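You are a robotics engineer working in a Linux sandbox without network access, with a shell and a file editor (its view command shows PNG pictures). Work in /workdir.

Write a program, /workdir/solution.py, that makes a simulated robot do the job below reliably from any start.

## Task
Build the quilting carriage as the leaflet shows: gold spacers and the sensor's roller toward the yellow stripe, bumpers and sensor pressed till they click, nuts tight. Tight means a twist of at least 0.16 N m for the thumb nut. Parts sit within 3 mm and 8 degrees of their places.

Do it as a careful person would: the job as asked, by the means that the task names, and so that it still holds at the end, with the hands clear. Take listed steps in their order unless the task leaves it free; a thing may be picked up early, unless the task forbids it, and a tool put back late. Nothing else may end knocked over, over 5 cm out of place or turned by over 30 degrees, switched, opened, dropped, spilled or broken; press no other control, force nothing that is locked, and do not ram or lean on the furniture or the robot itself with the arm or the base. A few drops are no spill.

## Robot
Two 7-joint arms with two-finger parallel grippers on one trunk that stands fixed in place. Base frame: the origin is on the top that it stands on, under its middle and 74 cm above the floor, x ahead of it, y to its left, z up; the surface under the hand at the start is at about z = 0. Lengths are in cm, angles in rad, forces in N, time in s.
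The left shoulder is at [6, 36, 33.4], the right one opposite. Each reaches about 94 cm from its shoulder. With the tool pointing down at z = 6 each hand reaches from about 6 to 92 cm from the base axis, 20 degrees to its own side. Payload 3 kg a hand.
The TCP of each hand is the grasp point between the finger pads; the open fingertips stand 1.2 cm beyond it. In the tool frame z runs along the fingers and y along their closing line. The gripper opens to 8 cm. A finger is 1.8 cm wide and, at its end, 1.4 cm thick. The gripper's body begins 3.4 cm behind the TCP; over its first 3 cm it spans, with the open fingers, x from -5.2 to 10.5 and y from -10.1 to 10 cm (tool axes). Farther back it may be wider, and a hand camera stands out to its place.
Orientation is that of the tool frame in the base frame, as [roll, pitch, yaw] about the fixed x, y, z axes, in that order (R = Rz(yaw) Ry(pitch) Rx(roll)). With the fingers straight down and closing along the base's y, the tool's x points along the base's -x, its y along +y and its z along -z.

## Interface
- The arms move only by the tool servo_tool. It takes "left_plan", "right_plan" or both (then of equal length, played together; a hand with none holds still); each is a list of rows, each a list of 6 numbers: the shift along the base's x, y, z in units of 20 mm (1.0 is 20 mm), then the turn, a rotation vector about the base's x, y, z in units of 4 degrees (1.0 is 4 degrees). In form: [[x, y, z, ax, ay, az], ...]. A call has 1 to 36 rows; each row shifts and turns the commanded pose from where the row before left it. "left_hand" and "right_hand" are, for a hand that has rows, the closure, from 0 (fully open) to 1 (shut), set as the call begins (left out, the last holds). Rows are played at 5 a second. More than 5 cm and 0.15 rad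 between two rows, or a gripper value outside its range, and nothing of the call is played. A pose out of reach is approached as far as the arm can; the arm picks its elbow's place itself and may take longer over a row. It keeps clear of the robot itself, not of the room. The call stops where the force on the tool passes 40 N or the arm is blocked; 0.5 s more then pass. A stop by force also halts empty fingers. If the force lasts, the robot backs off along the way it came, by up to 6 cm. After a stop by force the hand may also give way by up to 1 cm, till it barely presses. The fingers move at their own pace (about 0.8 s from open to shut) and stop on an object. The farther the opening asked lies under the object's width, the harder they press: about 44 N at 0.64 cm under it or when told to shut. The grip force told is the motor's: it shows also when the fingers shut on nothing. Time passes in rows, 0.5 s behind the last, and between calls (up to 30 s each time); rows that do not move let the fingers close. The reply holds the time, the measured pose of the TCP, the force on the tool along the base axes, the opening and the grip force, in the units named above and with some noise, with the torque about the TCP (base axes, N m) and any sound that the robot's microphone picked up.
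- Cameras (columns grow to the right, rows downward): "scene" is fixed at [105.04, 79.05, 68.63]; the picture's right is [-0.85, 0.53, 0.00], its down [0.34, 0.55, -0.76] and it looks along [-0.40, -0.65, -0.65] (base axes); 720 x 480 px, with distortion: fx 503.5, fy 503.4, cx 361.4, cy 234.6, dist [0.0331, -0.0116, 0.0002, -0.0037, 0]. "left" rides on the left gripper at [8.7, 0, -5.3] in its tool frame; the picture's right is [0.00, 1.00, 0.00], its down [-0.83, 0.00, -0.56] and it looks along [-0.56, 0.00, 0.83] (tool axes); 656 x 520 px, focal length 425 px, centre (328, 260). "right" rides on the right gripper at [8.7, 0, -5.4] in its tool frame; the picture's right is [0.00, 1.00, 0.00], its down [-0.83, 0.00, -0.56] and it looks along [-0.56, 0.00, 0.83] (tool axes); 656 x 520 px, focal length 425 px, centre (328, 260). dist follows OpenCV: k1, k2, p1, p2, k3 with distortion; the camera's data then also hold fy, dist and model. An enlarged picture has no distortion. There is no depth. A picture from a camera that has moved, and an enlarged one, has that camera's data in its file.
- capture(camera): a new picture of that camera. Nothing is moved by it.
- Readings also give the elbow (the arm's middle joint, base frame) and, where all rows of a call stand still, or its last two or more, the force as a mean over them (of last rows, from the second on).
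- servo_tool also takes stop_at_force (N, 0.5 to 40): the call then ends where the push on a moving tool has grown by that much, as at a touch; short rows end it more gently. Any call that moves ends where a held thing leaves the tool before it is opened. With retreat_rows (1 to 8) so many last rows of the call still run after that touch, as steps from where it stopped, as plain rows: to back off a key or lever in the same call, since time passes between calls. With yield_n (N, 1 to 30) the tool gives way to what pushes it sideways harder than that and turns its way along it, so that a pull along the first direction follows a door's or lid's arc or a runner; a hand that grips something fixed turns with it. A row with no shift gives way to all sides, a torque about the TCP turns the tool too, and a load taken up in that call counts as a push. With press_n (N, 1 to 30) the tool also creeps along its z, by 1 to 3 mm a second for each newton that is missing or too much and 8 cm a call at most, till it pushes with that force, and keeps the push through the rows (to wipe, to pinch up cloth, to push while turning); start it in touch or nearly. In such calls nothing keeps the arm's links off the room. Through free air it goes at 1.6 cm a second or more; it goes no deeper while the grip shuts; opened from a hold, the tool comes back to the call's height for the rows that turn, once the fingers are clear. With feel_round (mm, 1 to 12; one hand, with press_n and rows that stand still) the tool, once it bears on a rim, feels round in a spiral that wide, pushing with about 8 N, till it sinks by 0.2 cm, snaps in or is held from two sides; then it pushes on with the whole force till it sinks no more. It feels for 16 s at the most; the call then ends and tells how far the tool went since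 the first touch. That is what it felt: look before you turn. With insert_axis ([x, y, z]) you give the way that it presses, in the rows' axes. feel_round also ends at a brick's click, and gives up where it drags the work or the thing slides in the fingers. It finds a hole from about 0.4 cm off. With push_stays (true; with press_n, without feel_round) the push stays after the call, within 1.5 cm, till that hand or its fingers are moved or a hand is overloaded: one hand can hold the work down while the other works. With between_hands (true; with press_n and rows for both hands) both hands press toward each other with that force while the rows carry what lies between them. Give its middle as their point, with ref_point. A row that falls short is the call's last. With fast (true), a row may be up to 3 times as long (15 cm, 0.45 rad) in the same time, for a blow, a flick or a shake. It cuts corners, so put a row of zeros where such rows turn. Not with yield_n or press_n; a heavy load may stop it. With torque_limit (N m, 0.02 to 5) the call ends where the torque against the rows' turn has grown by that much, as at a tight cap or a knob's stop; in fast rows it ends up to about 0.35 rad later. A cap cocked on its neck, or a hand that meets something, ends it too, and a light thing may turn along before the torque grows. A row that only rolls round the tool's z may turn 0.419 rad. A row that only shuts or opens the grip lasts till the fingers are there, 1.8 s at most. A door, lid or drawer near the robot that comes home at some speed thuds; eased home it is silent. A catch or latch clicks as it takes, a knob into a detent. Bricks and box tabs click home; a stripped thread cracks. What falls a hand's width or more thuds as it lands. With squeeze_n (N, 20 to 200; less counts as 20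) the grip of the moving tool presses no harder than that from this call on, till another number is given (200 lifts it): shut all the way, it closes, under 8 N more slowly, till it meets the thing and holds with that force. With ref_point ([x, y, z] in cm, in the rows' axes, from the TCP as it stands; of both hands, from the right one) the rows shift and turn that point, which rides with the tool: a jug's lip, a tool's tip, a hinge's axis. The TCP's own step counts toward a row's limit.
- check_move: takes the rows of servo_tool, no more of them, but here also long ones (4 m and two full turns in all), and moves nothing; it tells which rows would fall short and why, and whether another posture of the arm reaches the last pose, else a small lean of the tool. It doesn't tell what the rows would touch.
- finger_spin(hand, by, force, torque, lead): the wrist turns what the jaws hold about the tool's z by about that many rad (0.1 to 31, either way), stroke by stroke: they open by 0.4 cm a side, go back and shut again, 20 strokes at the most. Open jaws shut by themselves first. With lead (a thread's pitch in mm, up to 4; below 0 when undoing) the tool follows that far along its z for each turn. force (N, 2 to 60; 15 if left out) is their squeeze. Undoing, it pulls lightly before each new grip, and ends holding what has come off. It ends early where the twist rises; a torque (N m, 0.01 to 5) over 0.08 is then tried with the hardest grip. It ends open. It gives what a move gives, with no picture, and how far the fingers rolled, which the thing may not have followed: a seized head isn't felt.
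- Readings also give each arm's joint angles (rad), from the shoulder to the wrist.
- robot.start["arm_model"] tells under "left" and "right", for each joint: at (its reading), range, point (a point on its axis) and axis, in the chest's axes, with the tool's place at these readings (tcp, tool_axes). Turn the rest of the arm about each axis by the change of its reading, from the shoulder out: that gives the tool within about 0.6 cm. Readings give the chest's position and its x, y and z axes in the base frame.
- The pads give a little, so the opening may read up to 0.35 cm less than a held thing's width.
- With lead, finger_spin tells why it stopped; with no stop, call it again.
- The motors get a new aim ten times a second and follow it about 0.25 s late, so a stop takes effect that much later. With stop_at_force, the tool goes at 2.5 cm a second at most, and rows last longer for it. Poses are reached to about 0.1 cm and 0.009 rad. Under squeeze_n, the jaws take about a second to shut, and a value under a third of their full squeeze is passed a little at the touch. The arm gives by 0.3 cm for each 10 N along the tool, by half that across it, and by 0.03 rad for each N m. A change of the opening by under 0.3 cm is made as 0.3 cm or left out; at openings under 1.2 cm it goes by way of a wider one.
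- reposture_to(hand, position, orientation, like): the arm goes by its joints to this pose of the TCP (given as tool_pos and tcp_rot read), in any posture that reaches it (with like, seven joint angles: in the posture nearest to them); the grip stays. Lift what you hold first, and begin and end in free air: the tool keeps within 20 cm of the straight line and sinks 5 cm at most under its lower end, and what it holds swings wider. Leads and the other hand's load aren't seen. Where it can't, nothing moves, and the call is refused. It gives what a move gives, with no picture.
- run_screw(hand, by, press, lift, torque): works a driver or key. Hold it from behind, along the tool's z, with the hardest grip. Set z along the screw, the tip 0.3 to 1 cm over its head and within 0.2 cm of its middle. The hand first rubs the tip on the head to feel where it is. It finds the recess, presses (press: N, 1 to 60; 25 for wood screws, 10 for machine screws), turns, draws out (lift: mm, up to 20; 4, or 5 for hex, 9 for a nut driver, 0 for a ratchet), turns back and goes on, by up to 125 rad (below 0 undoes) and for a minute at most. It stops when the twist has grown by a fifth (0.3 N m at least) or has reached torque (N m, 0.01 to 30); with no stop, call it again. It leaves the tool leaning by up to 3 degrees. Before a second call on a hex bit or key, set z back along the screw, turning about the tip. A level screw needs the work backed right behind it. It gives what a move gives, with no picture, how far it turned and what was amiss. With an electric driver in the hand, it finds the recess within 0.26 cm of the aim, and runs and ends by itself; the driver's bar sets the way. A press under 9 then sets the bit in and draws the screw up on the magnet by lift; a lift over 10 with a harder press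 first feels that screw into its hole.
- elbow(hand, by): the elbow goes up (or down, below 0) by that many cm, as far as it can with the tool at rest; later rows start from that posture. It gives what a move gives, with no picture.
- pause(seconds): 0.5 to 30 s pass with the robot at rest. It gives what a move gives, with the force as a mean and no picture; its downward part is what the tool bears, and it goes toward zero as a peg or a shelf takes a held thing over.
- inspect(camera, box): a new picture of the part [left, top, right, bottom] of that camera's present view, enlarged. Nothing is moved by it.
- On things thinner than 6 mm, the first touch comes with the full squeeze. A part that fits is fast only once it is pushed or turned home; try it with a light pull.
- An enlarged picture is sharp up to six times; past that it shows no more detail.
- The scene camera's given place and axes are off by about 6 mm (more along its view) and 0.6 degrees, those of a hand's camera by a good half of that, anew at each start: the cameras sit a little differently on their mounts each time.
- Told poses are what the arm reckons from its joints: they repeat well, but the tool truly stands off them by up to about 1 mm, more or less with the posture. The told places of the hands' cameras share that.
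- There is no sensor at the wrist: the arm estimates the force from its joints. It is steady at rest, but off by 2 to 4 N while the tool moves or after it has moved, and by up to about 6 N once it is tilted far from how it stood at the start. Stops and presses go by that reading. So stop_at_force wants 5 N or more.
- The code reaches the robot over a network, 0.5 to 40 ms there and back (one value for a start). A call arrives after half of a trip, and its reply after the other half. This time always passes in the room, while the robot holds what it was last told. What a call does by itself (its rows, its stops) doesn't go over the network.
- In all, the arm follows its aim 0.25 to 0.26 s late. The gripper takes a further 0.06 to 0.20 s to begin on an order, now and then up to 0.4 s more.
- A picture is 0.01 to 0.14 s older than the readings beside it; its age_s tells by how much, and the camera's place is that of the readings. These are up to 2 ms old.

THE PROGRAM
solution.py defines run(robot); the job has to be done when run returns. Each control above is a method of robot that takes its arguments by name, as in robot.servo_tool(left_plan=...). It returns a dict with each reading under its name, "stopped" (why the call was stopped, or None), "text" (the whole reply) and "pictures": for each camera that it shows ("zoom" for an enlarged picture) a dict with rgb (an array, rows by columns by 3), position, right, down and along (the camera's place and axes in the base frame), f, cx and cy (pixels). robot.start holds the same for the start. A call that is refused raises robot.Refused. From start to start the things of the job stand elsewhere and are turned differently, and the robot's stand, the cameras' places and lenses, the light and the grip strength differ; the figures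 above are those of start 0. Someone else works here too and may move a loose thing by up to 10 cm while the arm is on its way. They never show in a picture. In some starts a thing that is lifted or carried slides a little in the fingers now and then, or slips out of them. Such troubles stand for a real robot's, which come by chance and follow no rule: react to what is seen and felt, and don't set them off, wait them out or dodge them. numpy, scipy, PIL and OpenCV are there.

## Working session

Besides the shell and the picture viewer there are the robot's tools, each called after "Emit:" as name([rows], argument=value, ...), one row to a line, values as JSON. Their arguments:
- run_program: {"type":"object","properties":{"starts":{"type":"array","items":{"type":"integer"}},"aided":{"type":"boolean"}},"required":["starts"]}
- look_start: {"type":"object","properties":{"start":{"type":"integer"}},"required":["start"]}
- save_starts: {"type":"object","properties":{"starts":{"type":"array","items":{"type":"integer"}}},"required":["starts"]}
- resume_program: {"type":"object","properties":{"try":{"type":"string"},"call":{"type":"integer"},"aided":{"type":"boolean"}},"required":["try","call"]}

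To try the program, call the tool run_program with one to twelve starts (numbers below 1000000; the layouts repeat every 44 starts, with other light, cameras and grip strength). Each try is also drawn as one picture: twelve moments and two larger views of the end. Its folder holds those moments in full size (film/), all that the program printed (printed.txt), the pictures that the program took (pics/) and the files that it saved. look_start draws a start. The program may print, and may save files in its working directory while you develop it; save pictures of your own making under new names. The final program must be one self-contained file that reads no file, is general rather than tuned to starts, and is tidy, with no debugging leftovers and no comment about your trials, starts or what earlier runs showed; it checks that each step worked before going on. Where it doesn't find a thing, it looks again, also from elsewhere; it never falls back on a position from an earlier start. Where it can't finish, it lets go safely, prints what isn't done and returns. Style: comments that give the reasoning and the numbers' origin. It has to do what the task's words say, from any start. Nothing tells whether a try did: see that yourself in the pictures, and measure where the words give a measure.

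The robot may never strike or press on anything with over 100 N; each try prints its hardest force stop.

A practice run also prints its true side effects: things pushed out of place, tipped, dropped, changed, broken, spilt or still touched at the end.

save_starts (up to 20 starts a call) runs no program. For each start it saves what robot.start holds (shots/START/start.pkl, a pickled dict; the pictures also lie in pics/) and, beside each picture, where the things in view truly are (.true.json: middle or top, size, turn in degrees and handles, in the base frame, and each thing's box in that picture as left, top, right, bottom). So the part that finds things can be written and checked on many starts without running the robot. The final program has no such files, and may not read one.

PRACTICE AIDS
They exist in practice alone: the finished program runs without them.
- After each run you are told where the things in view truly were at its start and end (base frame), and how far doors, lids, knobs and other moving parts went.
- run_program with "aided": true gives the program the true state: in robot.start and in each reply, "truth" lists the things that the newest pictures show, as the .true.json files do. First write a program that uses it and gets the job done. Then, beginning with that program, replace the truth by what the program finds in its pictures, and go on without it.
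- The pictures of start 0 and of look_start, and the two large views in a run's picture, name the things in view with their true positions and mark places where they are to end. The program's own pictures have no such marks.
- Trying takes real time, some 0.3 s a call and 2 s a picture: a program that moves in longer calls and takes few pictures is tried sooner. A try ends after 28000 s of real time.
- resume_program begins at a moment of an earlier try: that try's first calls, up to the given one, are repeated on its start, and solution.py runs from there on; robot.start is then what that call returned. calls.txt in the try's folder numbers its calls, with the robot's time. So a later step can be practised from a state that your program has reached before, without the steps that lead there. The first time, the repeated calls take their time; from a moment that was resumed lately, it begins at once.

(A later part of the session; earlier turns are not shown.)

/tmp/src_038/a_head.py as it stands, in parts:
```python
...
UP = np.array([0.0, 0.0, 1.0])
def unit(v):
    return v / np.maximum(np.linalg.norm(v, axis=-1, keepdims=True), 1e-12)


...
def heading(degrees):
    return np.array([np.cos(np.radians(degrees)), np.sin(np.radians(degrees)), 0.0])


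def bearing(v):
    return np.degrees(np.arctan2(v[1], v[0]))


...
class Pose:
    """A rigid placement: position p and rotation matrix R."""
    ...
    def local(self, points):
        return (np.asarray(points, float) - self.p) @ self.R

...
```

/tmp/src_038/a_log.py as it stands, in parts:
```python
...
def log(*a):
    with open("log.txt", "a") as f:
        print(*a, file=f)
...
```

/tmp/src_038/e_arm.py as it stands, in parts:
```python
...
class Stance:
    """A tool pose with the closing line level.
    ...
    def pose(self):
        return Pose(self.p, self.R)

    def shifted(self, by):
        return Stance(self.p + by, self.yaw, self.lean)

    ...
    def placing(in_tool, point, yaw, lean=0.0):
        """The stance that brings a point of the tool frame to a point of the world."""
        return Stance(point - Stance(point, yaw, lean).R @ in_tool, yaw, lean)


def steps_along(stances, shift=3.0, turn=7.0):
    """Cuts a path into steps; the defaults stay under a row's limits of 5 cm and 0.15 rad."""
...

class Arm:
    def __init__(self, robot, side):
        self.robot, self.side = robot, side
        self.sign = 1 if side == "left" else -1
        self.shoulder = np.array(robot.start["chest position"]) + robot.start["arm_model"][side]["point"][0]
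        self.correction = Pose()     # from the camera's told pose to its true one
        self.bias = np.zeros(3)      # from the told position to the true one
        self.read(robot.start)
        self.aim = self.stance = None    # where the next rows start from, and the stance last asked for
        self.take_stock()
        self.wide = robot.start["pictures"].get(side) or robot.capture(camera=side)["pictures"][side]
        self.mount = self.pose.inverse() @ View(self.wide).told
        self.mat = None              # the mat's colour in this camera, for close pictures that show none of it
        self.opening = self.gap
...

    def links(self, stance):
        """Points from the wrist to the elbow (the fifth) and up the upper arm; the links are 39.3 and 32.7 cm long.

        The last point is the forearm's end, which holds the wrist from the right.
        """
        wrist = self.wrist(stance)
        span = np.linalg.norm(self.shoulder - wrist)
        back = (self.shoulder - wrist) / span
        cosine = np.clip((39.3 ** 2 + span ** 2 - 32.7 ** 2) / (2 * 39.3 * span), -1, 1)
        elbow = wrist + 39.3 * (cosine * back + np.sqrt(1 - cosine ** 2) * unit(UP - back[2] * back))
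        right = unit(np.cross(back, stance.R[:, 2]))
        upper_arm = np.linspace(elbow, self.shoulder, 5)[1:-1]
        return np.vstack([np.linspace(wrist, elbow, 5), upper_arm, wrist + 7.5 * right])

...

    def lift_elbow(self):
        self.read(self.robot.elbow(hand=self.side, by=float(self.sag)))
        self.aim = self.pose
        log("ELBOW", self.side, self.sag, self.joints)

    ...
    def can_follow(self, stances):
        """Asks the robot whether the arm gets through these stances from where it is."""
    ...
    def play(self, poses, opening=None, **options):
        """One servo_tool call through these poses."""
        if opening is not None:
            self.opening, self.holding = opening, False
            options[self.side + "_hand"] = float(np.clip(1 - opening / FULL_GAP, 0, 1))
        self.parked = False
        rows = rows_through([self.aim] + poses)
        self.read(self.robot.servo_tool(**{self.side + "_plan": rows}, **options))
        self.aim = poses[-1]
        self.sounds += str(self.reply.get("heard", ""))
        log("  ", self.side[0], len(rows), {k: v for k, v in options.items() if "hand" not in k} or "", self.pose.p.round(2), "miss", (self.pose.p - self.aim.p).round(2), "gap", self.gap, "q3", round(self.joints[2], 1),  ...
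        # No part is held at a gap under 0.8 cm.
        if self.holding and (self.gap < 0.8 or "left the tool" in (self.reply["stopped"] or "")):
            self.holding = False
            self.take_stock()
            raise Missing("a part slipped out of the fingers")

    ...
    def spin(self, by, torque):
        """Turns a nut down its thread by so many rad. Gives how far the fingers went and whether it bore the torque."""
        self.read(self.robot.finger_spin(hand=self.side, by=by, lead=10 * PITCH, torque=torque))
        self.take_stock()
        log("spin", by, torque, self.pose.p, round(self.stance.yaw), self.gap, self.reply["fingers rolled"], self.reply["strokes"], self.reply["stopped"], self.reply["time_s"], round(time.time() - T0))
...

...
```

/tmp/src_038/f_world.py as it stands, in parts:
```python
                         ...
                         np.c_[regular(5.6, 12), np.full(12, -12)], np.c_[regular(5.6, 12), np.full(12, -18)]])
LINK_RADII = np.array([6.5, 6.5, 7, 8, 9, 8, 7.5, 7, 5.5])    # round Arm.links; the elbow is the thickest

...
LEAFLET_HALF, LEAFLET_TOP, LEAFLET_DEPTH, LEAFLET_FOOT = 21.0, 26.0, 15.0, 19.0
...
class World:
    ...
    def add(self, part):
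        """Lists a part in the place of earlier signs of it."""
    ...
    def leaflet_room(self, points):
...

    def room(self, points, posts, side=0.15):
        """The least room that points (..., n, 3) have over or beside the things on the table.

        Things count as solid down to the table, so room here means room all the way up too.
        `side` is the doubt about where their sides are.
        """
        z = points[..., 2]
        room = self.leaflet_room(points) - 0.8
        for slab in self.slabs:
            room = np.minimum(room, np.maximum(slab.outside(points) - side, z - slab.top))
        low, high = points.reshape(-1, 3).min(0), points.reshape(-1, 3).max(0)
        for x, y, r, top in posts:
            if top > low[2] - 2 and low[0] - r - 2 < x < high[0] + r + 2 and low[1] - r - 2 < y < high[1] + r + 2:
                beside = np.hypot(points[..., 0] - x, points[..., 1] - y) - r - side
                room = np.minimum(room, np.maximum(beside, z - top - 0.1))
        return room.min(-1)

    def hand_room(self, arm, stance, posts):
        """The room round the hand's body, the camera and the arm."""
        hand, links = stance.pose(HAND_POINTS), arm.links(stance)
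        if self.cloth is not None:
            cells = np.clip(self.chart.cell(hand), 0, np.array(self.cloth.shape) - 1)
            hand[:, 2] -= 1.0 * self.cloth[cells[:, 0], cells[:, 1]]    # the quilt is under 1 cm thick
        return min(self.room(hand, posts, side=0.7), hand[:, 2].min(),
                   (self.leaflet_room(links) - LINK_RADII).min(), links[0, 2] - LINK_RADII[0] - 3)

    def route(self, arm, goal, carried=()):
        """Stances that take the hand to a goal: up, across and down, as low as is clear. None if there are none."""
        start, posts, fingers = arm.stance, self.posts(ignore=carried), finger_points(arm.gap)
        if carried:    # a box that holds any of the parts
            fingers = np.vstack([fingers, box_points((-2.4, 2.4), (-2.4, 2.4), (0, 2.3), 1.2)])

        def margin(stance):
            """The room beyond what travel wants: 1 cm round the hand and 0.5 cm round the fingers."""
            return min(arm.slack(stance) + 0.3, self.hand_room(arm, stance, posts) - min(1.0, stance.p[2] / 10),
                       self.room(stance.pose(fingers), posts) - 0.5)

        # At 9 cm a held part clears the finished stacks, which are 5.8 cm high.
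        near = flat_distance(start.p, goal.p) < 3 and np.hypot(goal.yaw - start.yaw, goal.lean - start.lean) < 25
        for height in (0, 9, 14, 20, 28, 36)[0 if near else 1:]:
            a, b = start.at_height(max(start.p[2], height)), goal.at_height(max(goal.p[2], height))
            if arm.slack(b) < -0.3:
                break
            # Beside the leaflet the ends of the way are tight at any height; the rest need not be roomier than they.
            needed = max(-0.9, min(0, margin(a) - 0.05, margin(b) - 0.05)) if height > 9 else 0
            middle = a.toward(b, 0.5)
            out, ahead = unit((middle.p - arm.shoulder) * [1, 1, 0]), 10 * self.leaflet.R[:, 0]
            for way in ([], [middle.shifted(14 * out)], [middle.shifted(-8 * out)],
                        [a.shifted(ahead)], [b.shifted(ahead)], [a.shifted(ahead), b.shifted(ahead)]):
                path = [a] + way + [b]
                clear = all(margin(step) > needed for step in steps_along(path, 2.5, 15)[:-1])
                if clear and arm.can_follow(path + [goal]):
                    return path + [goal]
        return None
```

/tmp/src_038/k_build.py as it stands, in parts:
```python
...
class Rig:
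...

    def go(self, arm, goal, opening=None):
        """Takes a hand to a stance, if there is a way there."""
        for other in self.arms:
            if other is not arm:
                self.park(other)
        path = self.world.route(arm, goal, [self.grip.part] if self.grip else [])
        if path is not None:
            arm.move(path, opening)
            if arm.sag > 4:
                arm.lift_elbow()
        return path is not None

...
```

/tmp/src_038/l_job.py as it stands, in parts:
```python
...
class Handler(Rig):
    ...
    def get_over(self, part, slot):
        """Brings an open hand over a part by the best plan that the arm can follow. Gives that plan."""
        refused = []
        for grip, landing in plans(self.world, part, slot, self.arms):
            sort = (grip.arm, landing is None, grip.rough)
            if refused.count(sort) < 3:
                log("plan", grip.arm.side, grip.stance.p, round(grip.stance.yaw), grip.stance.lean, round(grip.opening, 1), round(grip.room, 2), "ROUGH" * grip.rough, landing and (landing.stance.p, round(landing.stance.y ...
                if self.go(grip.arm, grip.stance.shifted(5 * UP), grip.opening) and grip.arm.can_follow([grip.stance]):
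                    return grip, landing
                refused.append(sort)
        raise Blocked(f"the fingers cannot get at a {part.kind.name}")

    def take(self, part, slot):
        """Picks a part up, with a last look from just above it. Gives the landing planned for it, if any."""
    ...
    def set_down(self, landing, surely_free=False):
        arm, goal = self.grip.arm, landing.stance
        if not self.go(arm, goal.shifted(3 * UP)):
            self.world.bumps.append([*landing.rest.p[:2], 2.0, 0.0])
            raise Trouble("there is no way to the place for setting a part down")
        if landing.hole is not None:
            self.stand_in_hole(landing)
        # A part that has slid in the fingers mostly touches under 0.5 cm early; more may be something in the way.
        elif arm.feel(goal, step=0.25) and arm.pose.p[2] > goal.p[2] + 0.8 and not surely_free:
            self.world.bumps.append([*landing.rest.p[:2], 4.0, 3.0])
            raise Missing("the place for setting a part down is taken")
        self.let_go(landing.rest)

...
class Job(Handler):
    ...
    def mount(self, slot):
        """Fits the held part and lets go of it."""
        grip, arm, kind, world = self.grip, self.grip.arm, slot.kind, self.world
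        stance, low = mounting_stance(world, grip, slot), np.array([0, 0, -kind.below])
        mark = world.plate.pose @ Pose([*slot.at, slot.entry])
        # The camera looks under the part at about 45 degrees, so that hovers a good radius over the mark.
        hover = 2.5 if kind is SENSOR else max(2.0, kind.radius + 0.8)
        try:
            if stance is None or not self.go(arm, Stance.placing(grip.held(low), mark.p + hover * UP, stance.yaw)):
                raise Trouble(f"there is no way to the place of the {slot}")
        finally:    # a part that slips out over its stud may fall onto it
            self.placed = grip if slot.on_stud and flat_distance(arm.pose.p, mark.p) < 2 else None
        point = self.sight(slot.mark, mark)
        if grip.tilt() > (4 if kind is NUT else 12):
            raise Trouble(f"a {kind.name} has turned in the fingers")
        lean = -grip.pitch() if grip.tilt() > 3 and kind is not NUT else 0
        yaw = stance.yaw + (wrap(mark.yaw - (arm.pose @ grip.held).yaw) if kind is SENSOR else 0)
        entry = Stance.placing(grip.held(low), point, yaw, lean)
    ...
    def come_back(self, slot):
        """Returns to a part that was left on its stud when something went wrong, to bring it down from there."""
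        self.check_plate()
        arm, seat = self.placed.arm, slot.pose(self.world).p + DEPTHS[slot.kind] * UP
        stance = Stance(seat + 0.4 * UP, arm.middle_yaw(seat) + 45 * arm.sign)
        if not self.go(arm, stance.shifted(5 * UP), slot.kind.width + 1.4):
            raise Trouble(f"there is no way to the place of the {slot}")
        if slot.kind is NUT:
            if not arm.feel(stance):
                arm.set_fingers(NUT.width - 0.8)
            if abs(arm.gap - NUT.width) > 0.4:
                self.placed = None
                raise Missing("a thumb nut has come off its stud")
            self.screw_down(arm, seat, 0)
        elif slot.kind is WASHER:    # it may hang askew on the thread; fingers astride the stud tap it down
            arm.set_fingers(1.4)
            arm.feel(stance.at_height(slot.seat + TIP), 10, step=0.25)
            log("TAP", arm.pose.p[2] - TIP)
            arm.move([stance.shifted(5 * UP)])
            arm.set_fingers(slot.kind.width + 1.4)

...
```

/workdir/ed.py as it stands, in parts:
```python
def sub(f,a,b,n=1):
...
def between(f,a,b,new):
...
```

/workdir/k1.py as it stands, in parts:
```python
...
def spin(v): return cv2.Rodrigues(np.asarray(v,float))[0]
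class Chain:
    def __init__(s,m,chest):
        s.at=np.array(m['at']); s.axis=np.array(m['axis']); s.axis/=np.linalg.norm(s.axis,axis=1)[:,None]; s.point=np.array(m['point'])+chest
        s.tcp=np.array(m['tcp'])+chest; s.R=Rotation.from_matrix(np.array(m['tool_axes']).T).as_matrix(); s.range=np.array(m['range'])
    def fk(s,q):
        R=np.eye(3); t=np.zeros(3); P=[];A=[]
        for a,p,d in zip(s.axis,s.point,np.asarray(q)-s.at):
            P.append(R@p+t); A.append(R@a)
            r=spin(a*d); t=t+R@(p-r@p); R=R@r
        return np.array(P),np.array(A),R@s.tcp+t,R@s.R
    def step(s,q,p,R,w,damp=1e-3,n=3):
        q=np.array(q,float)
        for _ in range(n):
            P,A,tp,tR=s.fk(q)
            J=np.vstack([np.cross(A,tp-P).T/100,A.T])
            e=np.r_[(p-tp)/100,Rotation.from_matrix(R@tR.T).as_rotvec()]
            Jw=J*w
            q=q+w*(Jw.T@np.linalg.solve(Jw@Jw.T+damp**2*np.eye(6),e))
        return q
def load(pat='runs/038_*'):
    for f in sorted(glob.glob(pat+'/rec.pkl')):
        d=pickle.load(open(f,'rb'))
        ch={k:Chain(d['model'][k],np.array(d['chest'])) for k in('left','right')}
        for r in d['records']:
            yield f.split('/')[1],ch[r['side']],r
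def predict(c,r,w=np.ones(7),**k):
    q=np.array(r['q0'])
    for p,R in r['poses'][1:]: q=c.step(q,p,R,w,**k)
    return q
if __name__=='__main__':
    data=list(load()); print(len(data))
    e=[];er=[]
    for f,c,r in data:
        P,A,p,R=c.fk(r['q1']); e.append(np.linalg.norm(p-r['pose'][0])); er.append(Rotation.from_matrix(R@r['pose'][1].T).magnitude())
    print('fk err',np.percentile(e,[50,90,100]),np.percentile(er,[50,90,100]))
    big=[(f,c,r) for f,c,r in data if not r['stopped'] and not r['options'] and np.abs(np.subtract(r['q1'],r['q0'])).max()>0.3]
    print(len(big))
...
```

```bash
cd /workdir && cat > /tmp/e1.py <<'EOF'
from ed import *
sub('e_arm.py','''class Arm:
    def __init__(self, robot, side):
        self.robot, self.side = robot, side
        self.sign = 1 if side == "left" else -1
        self.shoulder = np.array(robot.start["chest position"]) + robot.start["arm_model"][side]["point"][0]
''','''class Chain:
    """An arm's seven joints, as arm_model gives them."""

    def __init__(self, model, chest):
        self.at, self.axes = np.array(model["at"]), unit(np.array(model["axis"]))
        self.points = np.add(model["point"], chest)
        self.tool = Pose(np.add(model["tcp"], chest), Rotation.from_matrix(model["tool_axes"]).inv().as_matrix())

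    def place(self, joints):
        """At these readings: a point on each joint's axis, those axes, and the tool's pose."""
        moved, points, axes = Pose(), [], []
        for point, axis, angle in zip(self.points, self.axes, joints - self.at):
            points.append(moved(point))
            axes.append(moved.R @ axis)
            R = spin(angle * axis)
            moved = moved @ Pose(point - R @ point, R)
        return np.array(points), np.array(axes), moved @ self.tool

    def toward(self, joints, goal):
        """The readings at a pose one row on. The robot gets there with the least turning of its joints."""
        for _ in range(3):
            points, axes, tool = self.place(joints)
            rates = np.c_[np.cross(axes, tool.p - points) / 100, axes]    # in m and rad
            miss = np.r_[(goal.p - tool.p) / 100, Rotation.from_matrix(goal.R @ tool.R.T).as_rotvec()]
            joints = joints + rates @ np.linalg.solve(rates.T @ rates + 1e-5 * np.eye(6), miss)
        return joints


class Arm:
    def __init__(self, robot, side):
        self.robot, self.side = robot, side
        self.sign = 1 if side == "left" else -1
        self.chain = Chain(robot.start["arm_model"][side], robot.start["chest position"])
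        self.shoulder = self.chain.points[0]
        self.berth = 0.8             # kept between the links and the leaflet, whose place is known to about 0.6 cm
''')
between('e_arm.py','    def links(self, stance):','    def lift_elbow(self):','''    def balls(self, wrist, elbow, left):
        """Centres of the balls that cover the links: from the wrist to the elbow (the fifth) and up the upper arm.

        The last three are the bracket by which the forearm holds the wrist. The arms mirror each
        other, and on both it stands out to the inner side.
        """
        forearm = np.linspace(wrist, elbow, 5)
        bracket = forearm[:3] - self.sign * np.outer([8, 7.5, 4], left)
        return np.vstack([forearm, np.linspace(elbow, self.shoulder, 5)[1:-1], bracket])

    def links(self, stance):
        """The balls at a stance with the elbow on top; the links are 39.3 and 32.7 cm long."""
        wrist = self.wrist(stance)
        span = np.linalg.norm(self.shoulder - wrist)
        back = (self.shoulder - wrist) / span
        cosine = np.clip((39.3 ** 2 + span ** 2 - 32.7 ** 2) / (2 * 39.3 * span), -1, 1)
        elbow = wrist + 39.3 * (cosine * back + np.sqrt(1 - cosine ** 2) * unit(UP - back[2] * back))
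        return self.balls(wrist, elbow, unit(np.cross(stance.R[:, 2], back)))

    def sweep(self, stances):
        """The balls as they truly are now, and as they will be at each step through these stances."""
        postures = [np.array(self.joints)]
        for step in steps_along([self.stance] + stances):
            postures.append(self.chain.toward(postures[-1], step.pose))
        return np.array([self.balls(points[4], points[3], axes[5])
                         for points, axes, _ in map(self.chain.place, postures)])

    @property
    def sag(self):
        """How far the elbow is under the top of its circle, where `links` takes it to be."""
        return self.links(self.stance)[4, 2] - self.elbow[2]

''')
sub('e_arm.py','''        self.sounds += str(self.reply.get("heard", ""))
''','''        self.sounds += str(self.reply.get("heard", ""))
        self.berth += "leant on" in self.reply["text"]    # then it is nearer to things than was reckoned
''')
sub('f_world.py','''LINK_RADII = np.array([6.5, 6.5, 7, 8, 9, 8, 7.5, 7, 5.5])    # round Arm.links; the elbow is the thickest''',
'''LINK_RADII = np.array([6.5, 6.5, 7, 8, 9, 8, 7.5, 7, 6, 5, 5.5])    # round Arm.balls; the elbow is the thickest''')
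sub('f_world.py','''    def room(self, points, posts, side=0.15):''','''    def link_room(self, balls):
        """The least room between the leaflet's sheet and an arm's balls (..., n, 3)."""
        q, slope = self.leaflet.local(balls), np.array([-LEAFLET_DEPTH, 0, LEAFLET_TOP])
        nearest = np.clip(q @ slope / (slope @ slope), 0, 1)[..., None] * slope
        nearest[..., 1] = np.clip(q[..., 1], -LEAFLET_HALF, LEAFLET_HALF)
        return (np.linalg.norm(q - nearest, axis=-1) - LINK_RADII).min(-1)

    def room(self, points, posts, side=0.15):''')
sub('f_world.py','''        return min(self.room(hand, posts, side=0.7), hand[:, 2].min(),
                   (self.leaflet_room(links) - LINK_RADII).min(), links[0, 2] - LINK_RADII[0] - 3)

    def route(self, arm, goal, carried=()):
        """Stances that take the hand to a goal: up, across and down, as low as is clear. None if there are none."""
''','''        return min(self.room(hand, posts, side=0.7), hand[:, 2].min(), links[0, 2] - LINK_RADII[0] - 3,
                   self.link_room(links) - arm.berth - 0.5)    # the elbow is seldom quite on top

    def passable(self, arm, stances):
        """Whether the links keep off the leaflet on a way, in the postures that the arm will truly take."""
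        room = self.link_room(arm.sweep(stances))
        log("     sweep", arm.side, room.min().round(1), room[0].round(1), room[-1].round(1)) if room.min() < 2 else 0
        return room.min() > min(arm.berth, room[0] - 0.1)

    def route(self, arm, goal, carried=(), down=0.0):
        """Stances that take the hand to a goal: up, across and down, as low as is clear. None if there are none.

        The arm must be able to go on `down` from there.
        """
''')
sub('f_world.py','''                path = [a] + way + [b]
                clear = all(margin(step) > needed for step in steps_along(path, 2.5, 15)[:-1])
                if clear and arm.can_follow(path + [goal]):
                    return path + [goal]
''','''                path = [a] + way + [b, goal]
                clear = all(margin(step) > needed for step in steps_along(path[:-1], 2.5, 15)[:-1])
                if clear and self.passable(arm, path + [goal.shifted(-down * UP)]) and arm.can_follow(path):
                    return path
''')
sub('k_build.py','''    def go(self, arm, goal, opening=None):
        """Takes a hand to a stance, if there is a way there."""
''','''    def go(self, arm, goal, opening=None, down=0.0):
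        """Takes a hand to a stance, if there is a way there that leaves room for going on `down`."""
''')
sub('k_build.py','''[self.grip.part] if self.grip else [])''','''[self.grip.part] if self.grip else [], down)''')
sub('l_job.py','''                if self.go(grip.arm, grip.stance.shifted(5 * UP), grip.opening) and grip.arm.can_follow([grip.stance]):
''','''                arrived = self.go(grip.arm, grip.stance.shifted(5 * UP), grip.opening, down=5)
                if arrived and grip.arm.can_follow([grip.stance]):
''')
sub('l_job.py','''if not self.go(arm, goal.shifted(3 * UP)):''','''if not self.go(arm, goal.shifted(3 * UP), down=3):''')
sub('l_job.py','''            if stance is None or not self.go(arm, Stance.placing(grip.held(low), mark.p + hover * UP, stance.yaw)):
''','''            over = stance and Stance.placing(grip.held(low), mark.p + hover * UP, stance.yaw)
            if stance is None or not self.go(arm, over, down=over.p[2] - stance.p[2]):
''')
sub('l_job.py','''stance.shifted(5 * UP), slot.kind.width + 1.4):''','''stance.shifted(5 * UP), slot.kind.width + 1.4, down=5):''')
EOF
PYTHONPATH=. python /tmp/e1.py && ./build.sh && cat > k6.py <<'EOF'
from tools import *
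import k1
class FakeRobot:
    def __init__(s,st): s.start=pickle.load(open(f'shots/{st}/start.pkl','rb'))
arms={s:Arm(FakeRobot(7),s) for s in('left','right')}
E=[];D=[];rows=[]
for f in sorted(glob.glob('runs/038_*/rec.pkl')):
    d=pickle.load(open(f,'rb'))
    for s in arms: arms[s].chain=Chain(d['model'][s],d['chest'])
    for r in d['records']:
        a=arms[r['side']]; q=np.array(r['q0'])
        if not r['stopped'] and not r['options'] and len(r['poses'])>6:
            for p,R in r['poses'][1:]: q=a.chain.toward(q,Pose(p,R))
            E.append(np.abs(q-r['q1']).max())
        w=World(Pose()); w.leaflet=Pose(*r['leaflet'])
        P,A,T=a.chain.place(np.array(r['q1'])); real=w.link_room(a.balls(P[4],P[3],A[5]))
        yaw=bearing(T.R[:,1])-90; lean=np.degrees(np.arcsin(-T.axis@heading(yaw)))
        nom=w.link_room(a.links(Stance(T.p,yaw,lean)))
        if min(real,nom)<3 and r['t']>110: rows.append((real,nom,f[5:17],r['t'],r['side'],T.p.round(1),round(yaw),round(lean)))
print(np.percentile(E,[50,90,97,99,100]))
seen=set()
for row in sorted(rows,key=lambda r:r[0]):
    k=(row[2],round(row[3]/30))
    if k not in seen: seen.add(k); print(round(row[0],1),round(row[1],1),*row[2:])
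EOF
python k6.py; ls runs | grep 012_ | tr '\n' ' '; sed -n 1,40p t14.py
```

```text
[0.01 0.04 0.05 0.09 1.9 ]
-1.8 3.0 038_start139 548.7 right [ 32.4 -10.3   1.7] 90 -15
-0.3 -1.9 038_start7/r 387.6 right [40.   9.9  1.5] -180 0
-0.3 3.4 038_start139 523.3 right [ 32.5 -10.3   8.4] -270 -15
-0.3 -2.0 038_start51/ 359.8 right [40.   9.9  1.4] -180 0
-0.2 -1.8 038_start95/ 365.6 right [40.  10.1  1.5] -180 0
0.2 -1.6 038_start139 360.2 right [39.9 10.   1.5] -180 0
0.3 0.1 038_start51/ 324.9 left [41.9 16.9  1.3] -165 0
0.4 0.1 038_start95/ 329.2 left [41.8 16.9  1.4] -165 0
0.5 0.0 038_start7/r 351.8 left [41.7 16.8  1.5] -165 0
0.5 0.5 038_start139 325.4 left [41.8 16.9  1.6] -165 0
0.5 0.8 038_start297 298.9 left [41.  12.6  1.4] -203 0
0.7 0.8 038_start269 606.7 left [42.1 17.2  1.4] -180 0
0.7 0.7 038_start297 164.2 left [ 60.3 -10.9   2.6] -120 51
0.7 0.7 038_start297 165.3 left [ 60.3 -10.9   2.6] -120 51
0.9 1.3 038_start297 421.6 left [73.  -4.2  1.4] 15 0
1.0 -0.4 038_start7/r 322.7 left [42.   5.   1.5] -177 0
1.2 -0.1 038_start139 300.5 left [42.1  5.2  1.4] -176 0
1.2 -0.4 038_start95/ 305.4 left [42.   5.   1.4] -177 0
1.2 4.0 038_start139 476.6 right [ 33.1 -10.   10.3] 90 -15
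1.4 -0.3 038_start51/ 296.7 left [42.3  5.   1.3] -176 0
1.6 2.0 038_start269 321.2 left [ 60.7 -13.9   2.7] 30 30
1.8 2.3 038_start275 316.4 left [42.1 20.7  1.5] -34 0
1.9 3.3 038_start7/r 590.6 right [ 32.2 -10.5   1.7] -240 -25
2.0 2.9 038_start267 146.5 left [35.2 45.4  4.7] -120 1
2.0 2.5 038_start276 526.4 left [ 42.6 -17.    1.8] -6 0
2.1 3.2 038_start51/ 538.5 right [ 32.2 -10.2   1.8] -255 -25
2.2 2.5 038_start7/r 424.9 left [72.  -3.5  1.5] 15 0
2.2 2.4 038_start269 362.6 left [ 55.6 -11.4   2.5] 30 51
2.2 3.3 038_start95/ 488.9 right [ 32.2 -10.2   1.8] -255 -25
2.2 2.5 038_start95/ 400.6 left [71.9 -3.5  1.5] 15 0
2.2 2.5 038_start139 396.7 left [71.9 -3.3  1.5] 15 0
2.3 0.3 038_start284 362.7 left [42.   2.9  1.4] -159 0
2.5 2.6 038_start273 213.1 left [ 60.2 -16.8   3. ] 30 15
2.6 0.1 038_start273 411.4 right [ 33.5 -16.7   6.5] -255 0
2.6 2.1 038_start275 410.7 right [ 32.1 -12.1   1.7] -255 -26
2.8 3.3 038_start275 314.7 left [42.2 20.6  3.4] -34 0
2.9 3.3 038_start276 523.2 left [ 42.6 -17.2   3.8] -6 0
3.0 1.8 038_start284 481.3 right [41.6 21.5  1.5] 45 0
3.2 2.4 038_start269 631.8 left [ 39.8 -11.9   1.5] -180 0
3.6 3.0 038_start297 576.2 left [ 38.  -19.8   1.3] -15 0
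3.9 2.4 038_start273 139.8 left [34.1 46.   4.6] -60 15
4.7 2.9 038_start267 394.8 right [42.8 23.   1.5] 15 0
5.1 1.1 038_start51/ 157.5 left [ 57.4 -10.3   2.9] -150 41
5.1 1.4 038_start7/r 171.9 left [ 57.4 -10.4   2.9] -150 41
5.3 1.5 038_start95/ 167.0 left [ 57.4 -10.4   3. ] -150 41
5.4 1.8 038_start139 162.1 left [ 57.4 -10.2   2.9] -150 41
6.2 2.3 038_start95/ 164.4 left [ 57.4 -10.3   5.5] -150 41
6.5 2.2 038_start267 362.6 right [ 35.2 -18.5   6.7] -14 0
012_start0 012_start10 012_start25 012_start3 012_start42 012_start7 from t6 import *
import tools; tools.log=lambda *a:None
class FakeRobot:
    class Refused(Exception): pass
    def __init__(s,st): s.start=pickle.load(open(f'shots/{st}/start.pkl','rb'))
def world(st,upto):
    w,items=loadclose(st); d=pickle.load(open(f'runs/012_start{st}/tour.pkl','rb')); T=[V(v) for v in d['views']]
    w.chart=table_chart(w,2); w.bare=bare_mat(T,w.chart); w.cloth=cloth_map(T,w.chart)
    w.parts=[]; order=leaflet_order()
    w.fitted=[Part(s.kind,s.pose(w),located=True) for s in order[:upto]]
    return w,[Arm(FakeRobot(st),s) for s in ('left','right')],order[upto]
if __name__=='__main__':
    st=sys.argv[1]; upto=int(sys.argv[2]); tilt=float(sys.argv[3])
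    w,arms,slot=world(st,upto); kind=slot.kind; R=spin([0,np.radians(tilt),0])
    for xy in eval(sys.argv[4]):
        z=(xy[2] if len(xy)>2 else 1.0)+kind.shape.lowest(R)
        part=Part(kind,w.plate.pose@Pose([xy[0],xy[1],z],R),located=True); w.parts=[part]; t=time.time()
        g,l=next(plans(w,part,slot,arms),(None,None))
        print(xy,'->',g and (g.arm.side,round(g.stance.yaw),g.stance.lean,round(float(g.opening),1),round(float(g.room),2),g.held.p.round(2),g.rough),l and (l.stance.p.round(1),l.stance.lean,round(g.tilt(l.stance.lean))),f'{time.time()-t:.1f}s')
```

```bash
cd /workdir && ls && wc -l src/* && cat build.sh && cat final.py
```

```text
__pycache__
build.sh
ed.py
final.py
k1.py
k2.py
k3.py
k4.py
k5.py
k6.py
lg.sh
log.txt
mont.py
pics
runs
shots
solution.py
src
start0
t1.py
t10.py
t11.py
t12.py
t13.py
t14.py
t15.py
t16.py
t17.py
t18.py
t2.py
t3.py
t4.py
t5.py
t6.py
t7.py
t8.py
t9.py
tools.py
util.py
    84 src/a_head.py
    17 src/a_log.py
   250 src/b_shapes.py
   162 src/c_view.py
    90 src/d_colour.py
   295 src/e_arm.py
   244 src/f_world.py
   112 src/g_survey.py
   145 src/h_locate.py
   323 src/i_plan.py
   196 src/k_build.py
   479 src/l_job.py
    23 src/x_block.py
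    33 src/x_collect.py
    51 src/x_drop.py
    31 src/x_drop2.py
    12 src/x_elbow.py
    77 src/x_exp.py
    28 src/x_exp2.py
    34 src/x_full.py
    26 src/x_nut.py
    18 src/x_probe.py
    47 src/x_reach.py
    38 src/x_rec.py
    32 src/x_sensor.py
    33 src/x_shape.py
    43 src/x_twist.py
  2923 total
#!/bin/bash
cd /workdir; cat src/[a-w]_*.py $1 > solution.py; python3 -m py_compile solution.py
import glob,re,ast,collections
parts=[]
for f in sorted(glob.glob('src/[a-w]_*.py')):
    if 'a_log' in f: continue
    parts.append('\n'.join(l for l in open(f).read().split('\n') if not re.match(r'\s*(log|show)\(',l)).strip('\n'))
s='\n\n\n'.join(parts)+'\n'
tree=ast.parse(s); open('solution.py','w').write(s)
uses=collections.Counter(n.id for n in ast.walk(tree) if isinstance(n,ast.Name) and isinstance(n.ctx,ast.Load))
uses.update(n.attr for n in ast.walk(tree) if isinstance(n,ast.Attribute) and isinstance(n.ctx,ast.Load))
for n in ast.walk(tree):
    if isinstance(n,(ast.FunctionDef,ast.ClassDef)) and not uses[n.name] and not n.name.startswith('__'): print('unused def',n.name)
    if isinstance(n,ast.Attribute) and isinstance(n.ctx,ast.Store) and not uses[n.attr] and n.attr not in('azure','crimson','gold','steel','white','purple','pale','dark'): print('unused attr',n.attr)
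    if isinstance(n,ast.FunctionDef):
        loads={m.id for m in ast.walk(n) if isinstance(m,ast.Name) and isinstance(m.ctx,ast.Load)}
        for m in ast.walk(n):
            if isinstance(m,ast.Name) and isinstance(m.ctx,ast.Store) and m.id not in loads and m.id!='_': print('unused var',n.name,m.id)
        for a in n.args.args:
            if a.arg not in loads and a.arg!='self': print('unused arg',n.name,a.arg)
for n in tree.body:
    if isinstance(n,ast.Assign):
        for m in ast.walk(n):
            if isinstance(m,ast.Name) and isinstance(m.ctx,ast.Store) and not uses[m.id]: print('unused const',m.id)
import builtins
defined={n.id for n in ast.walk(tree) if isinstance(n,ast.Name) and isinstance(n.ctx,ast.Store)}|{n.name for n in ast.walk(tree) if isinstance(n,(ast.FunctionDef,ast.ClassDef,ast.ExceptHandler))}|{n.arg for n in ast.walk(tree) if isinstance(n,ast.arg)}|set(dir(builtins))|{'np','cv2','itertools','least_squares','Rotation'}
print('undefined',{n.id for n in ast.walk(tree) if isinstance(n,ast.Name)}-defined, len(s.split('\n')),'lines')
```

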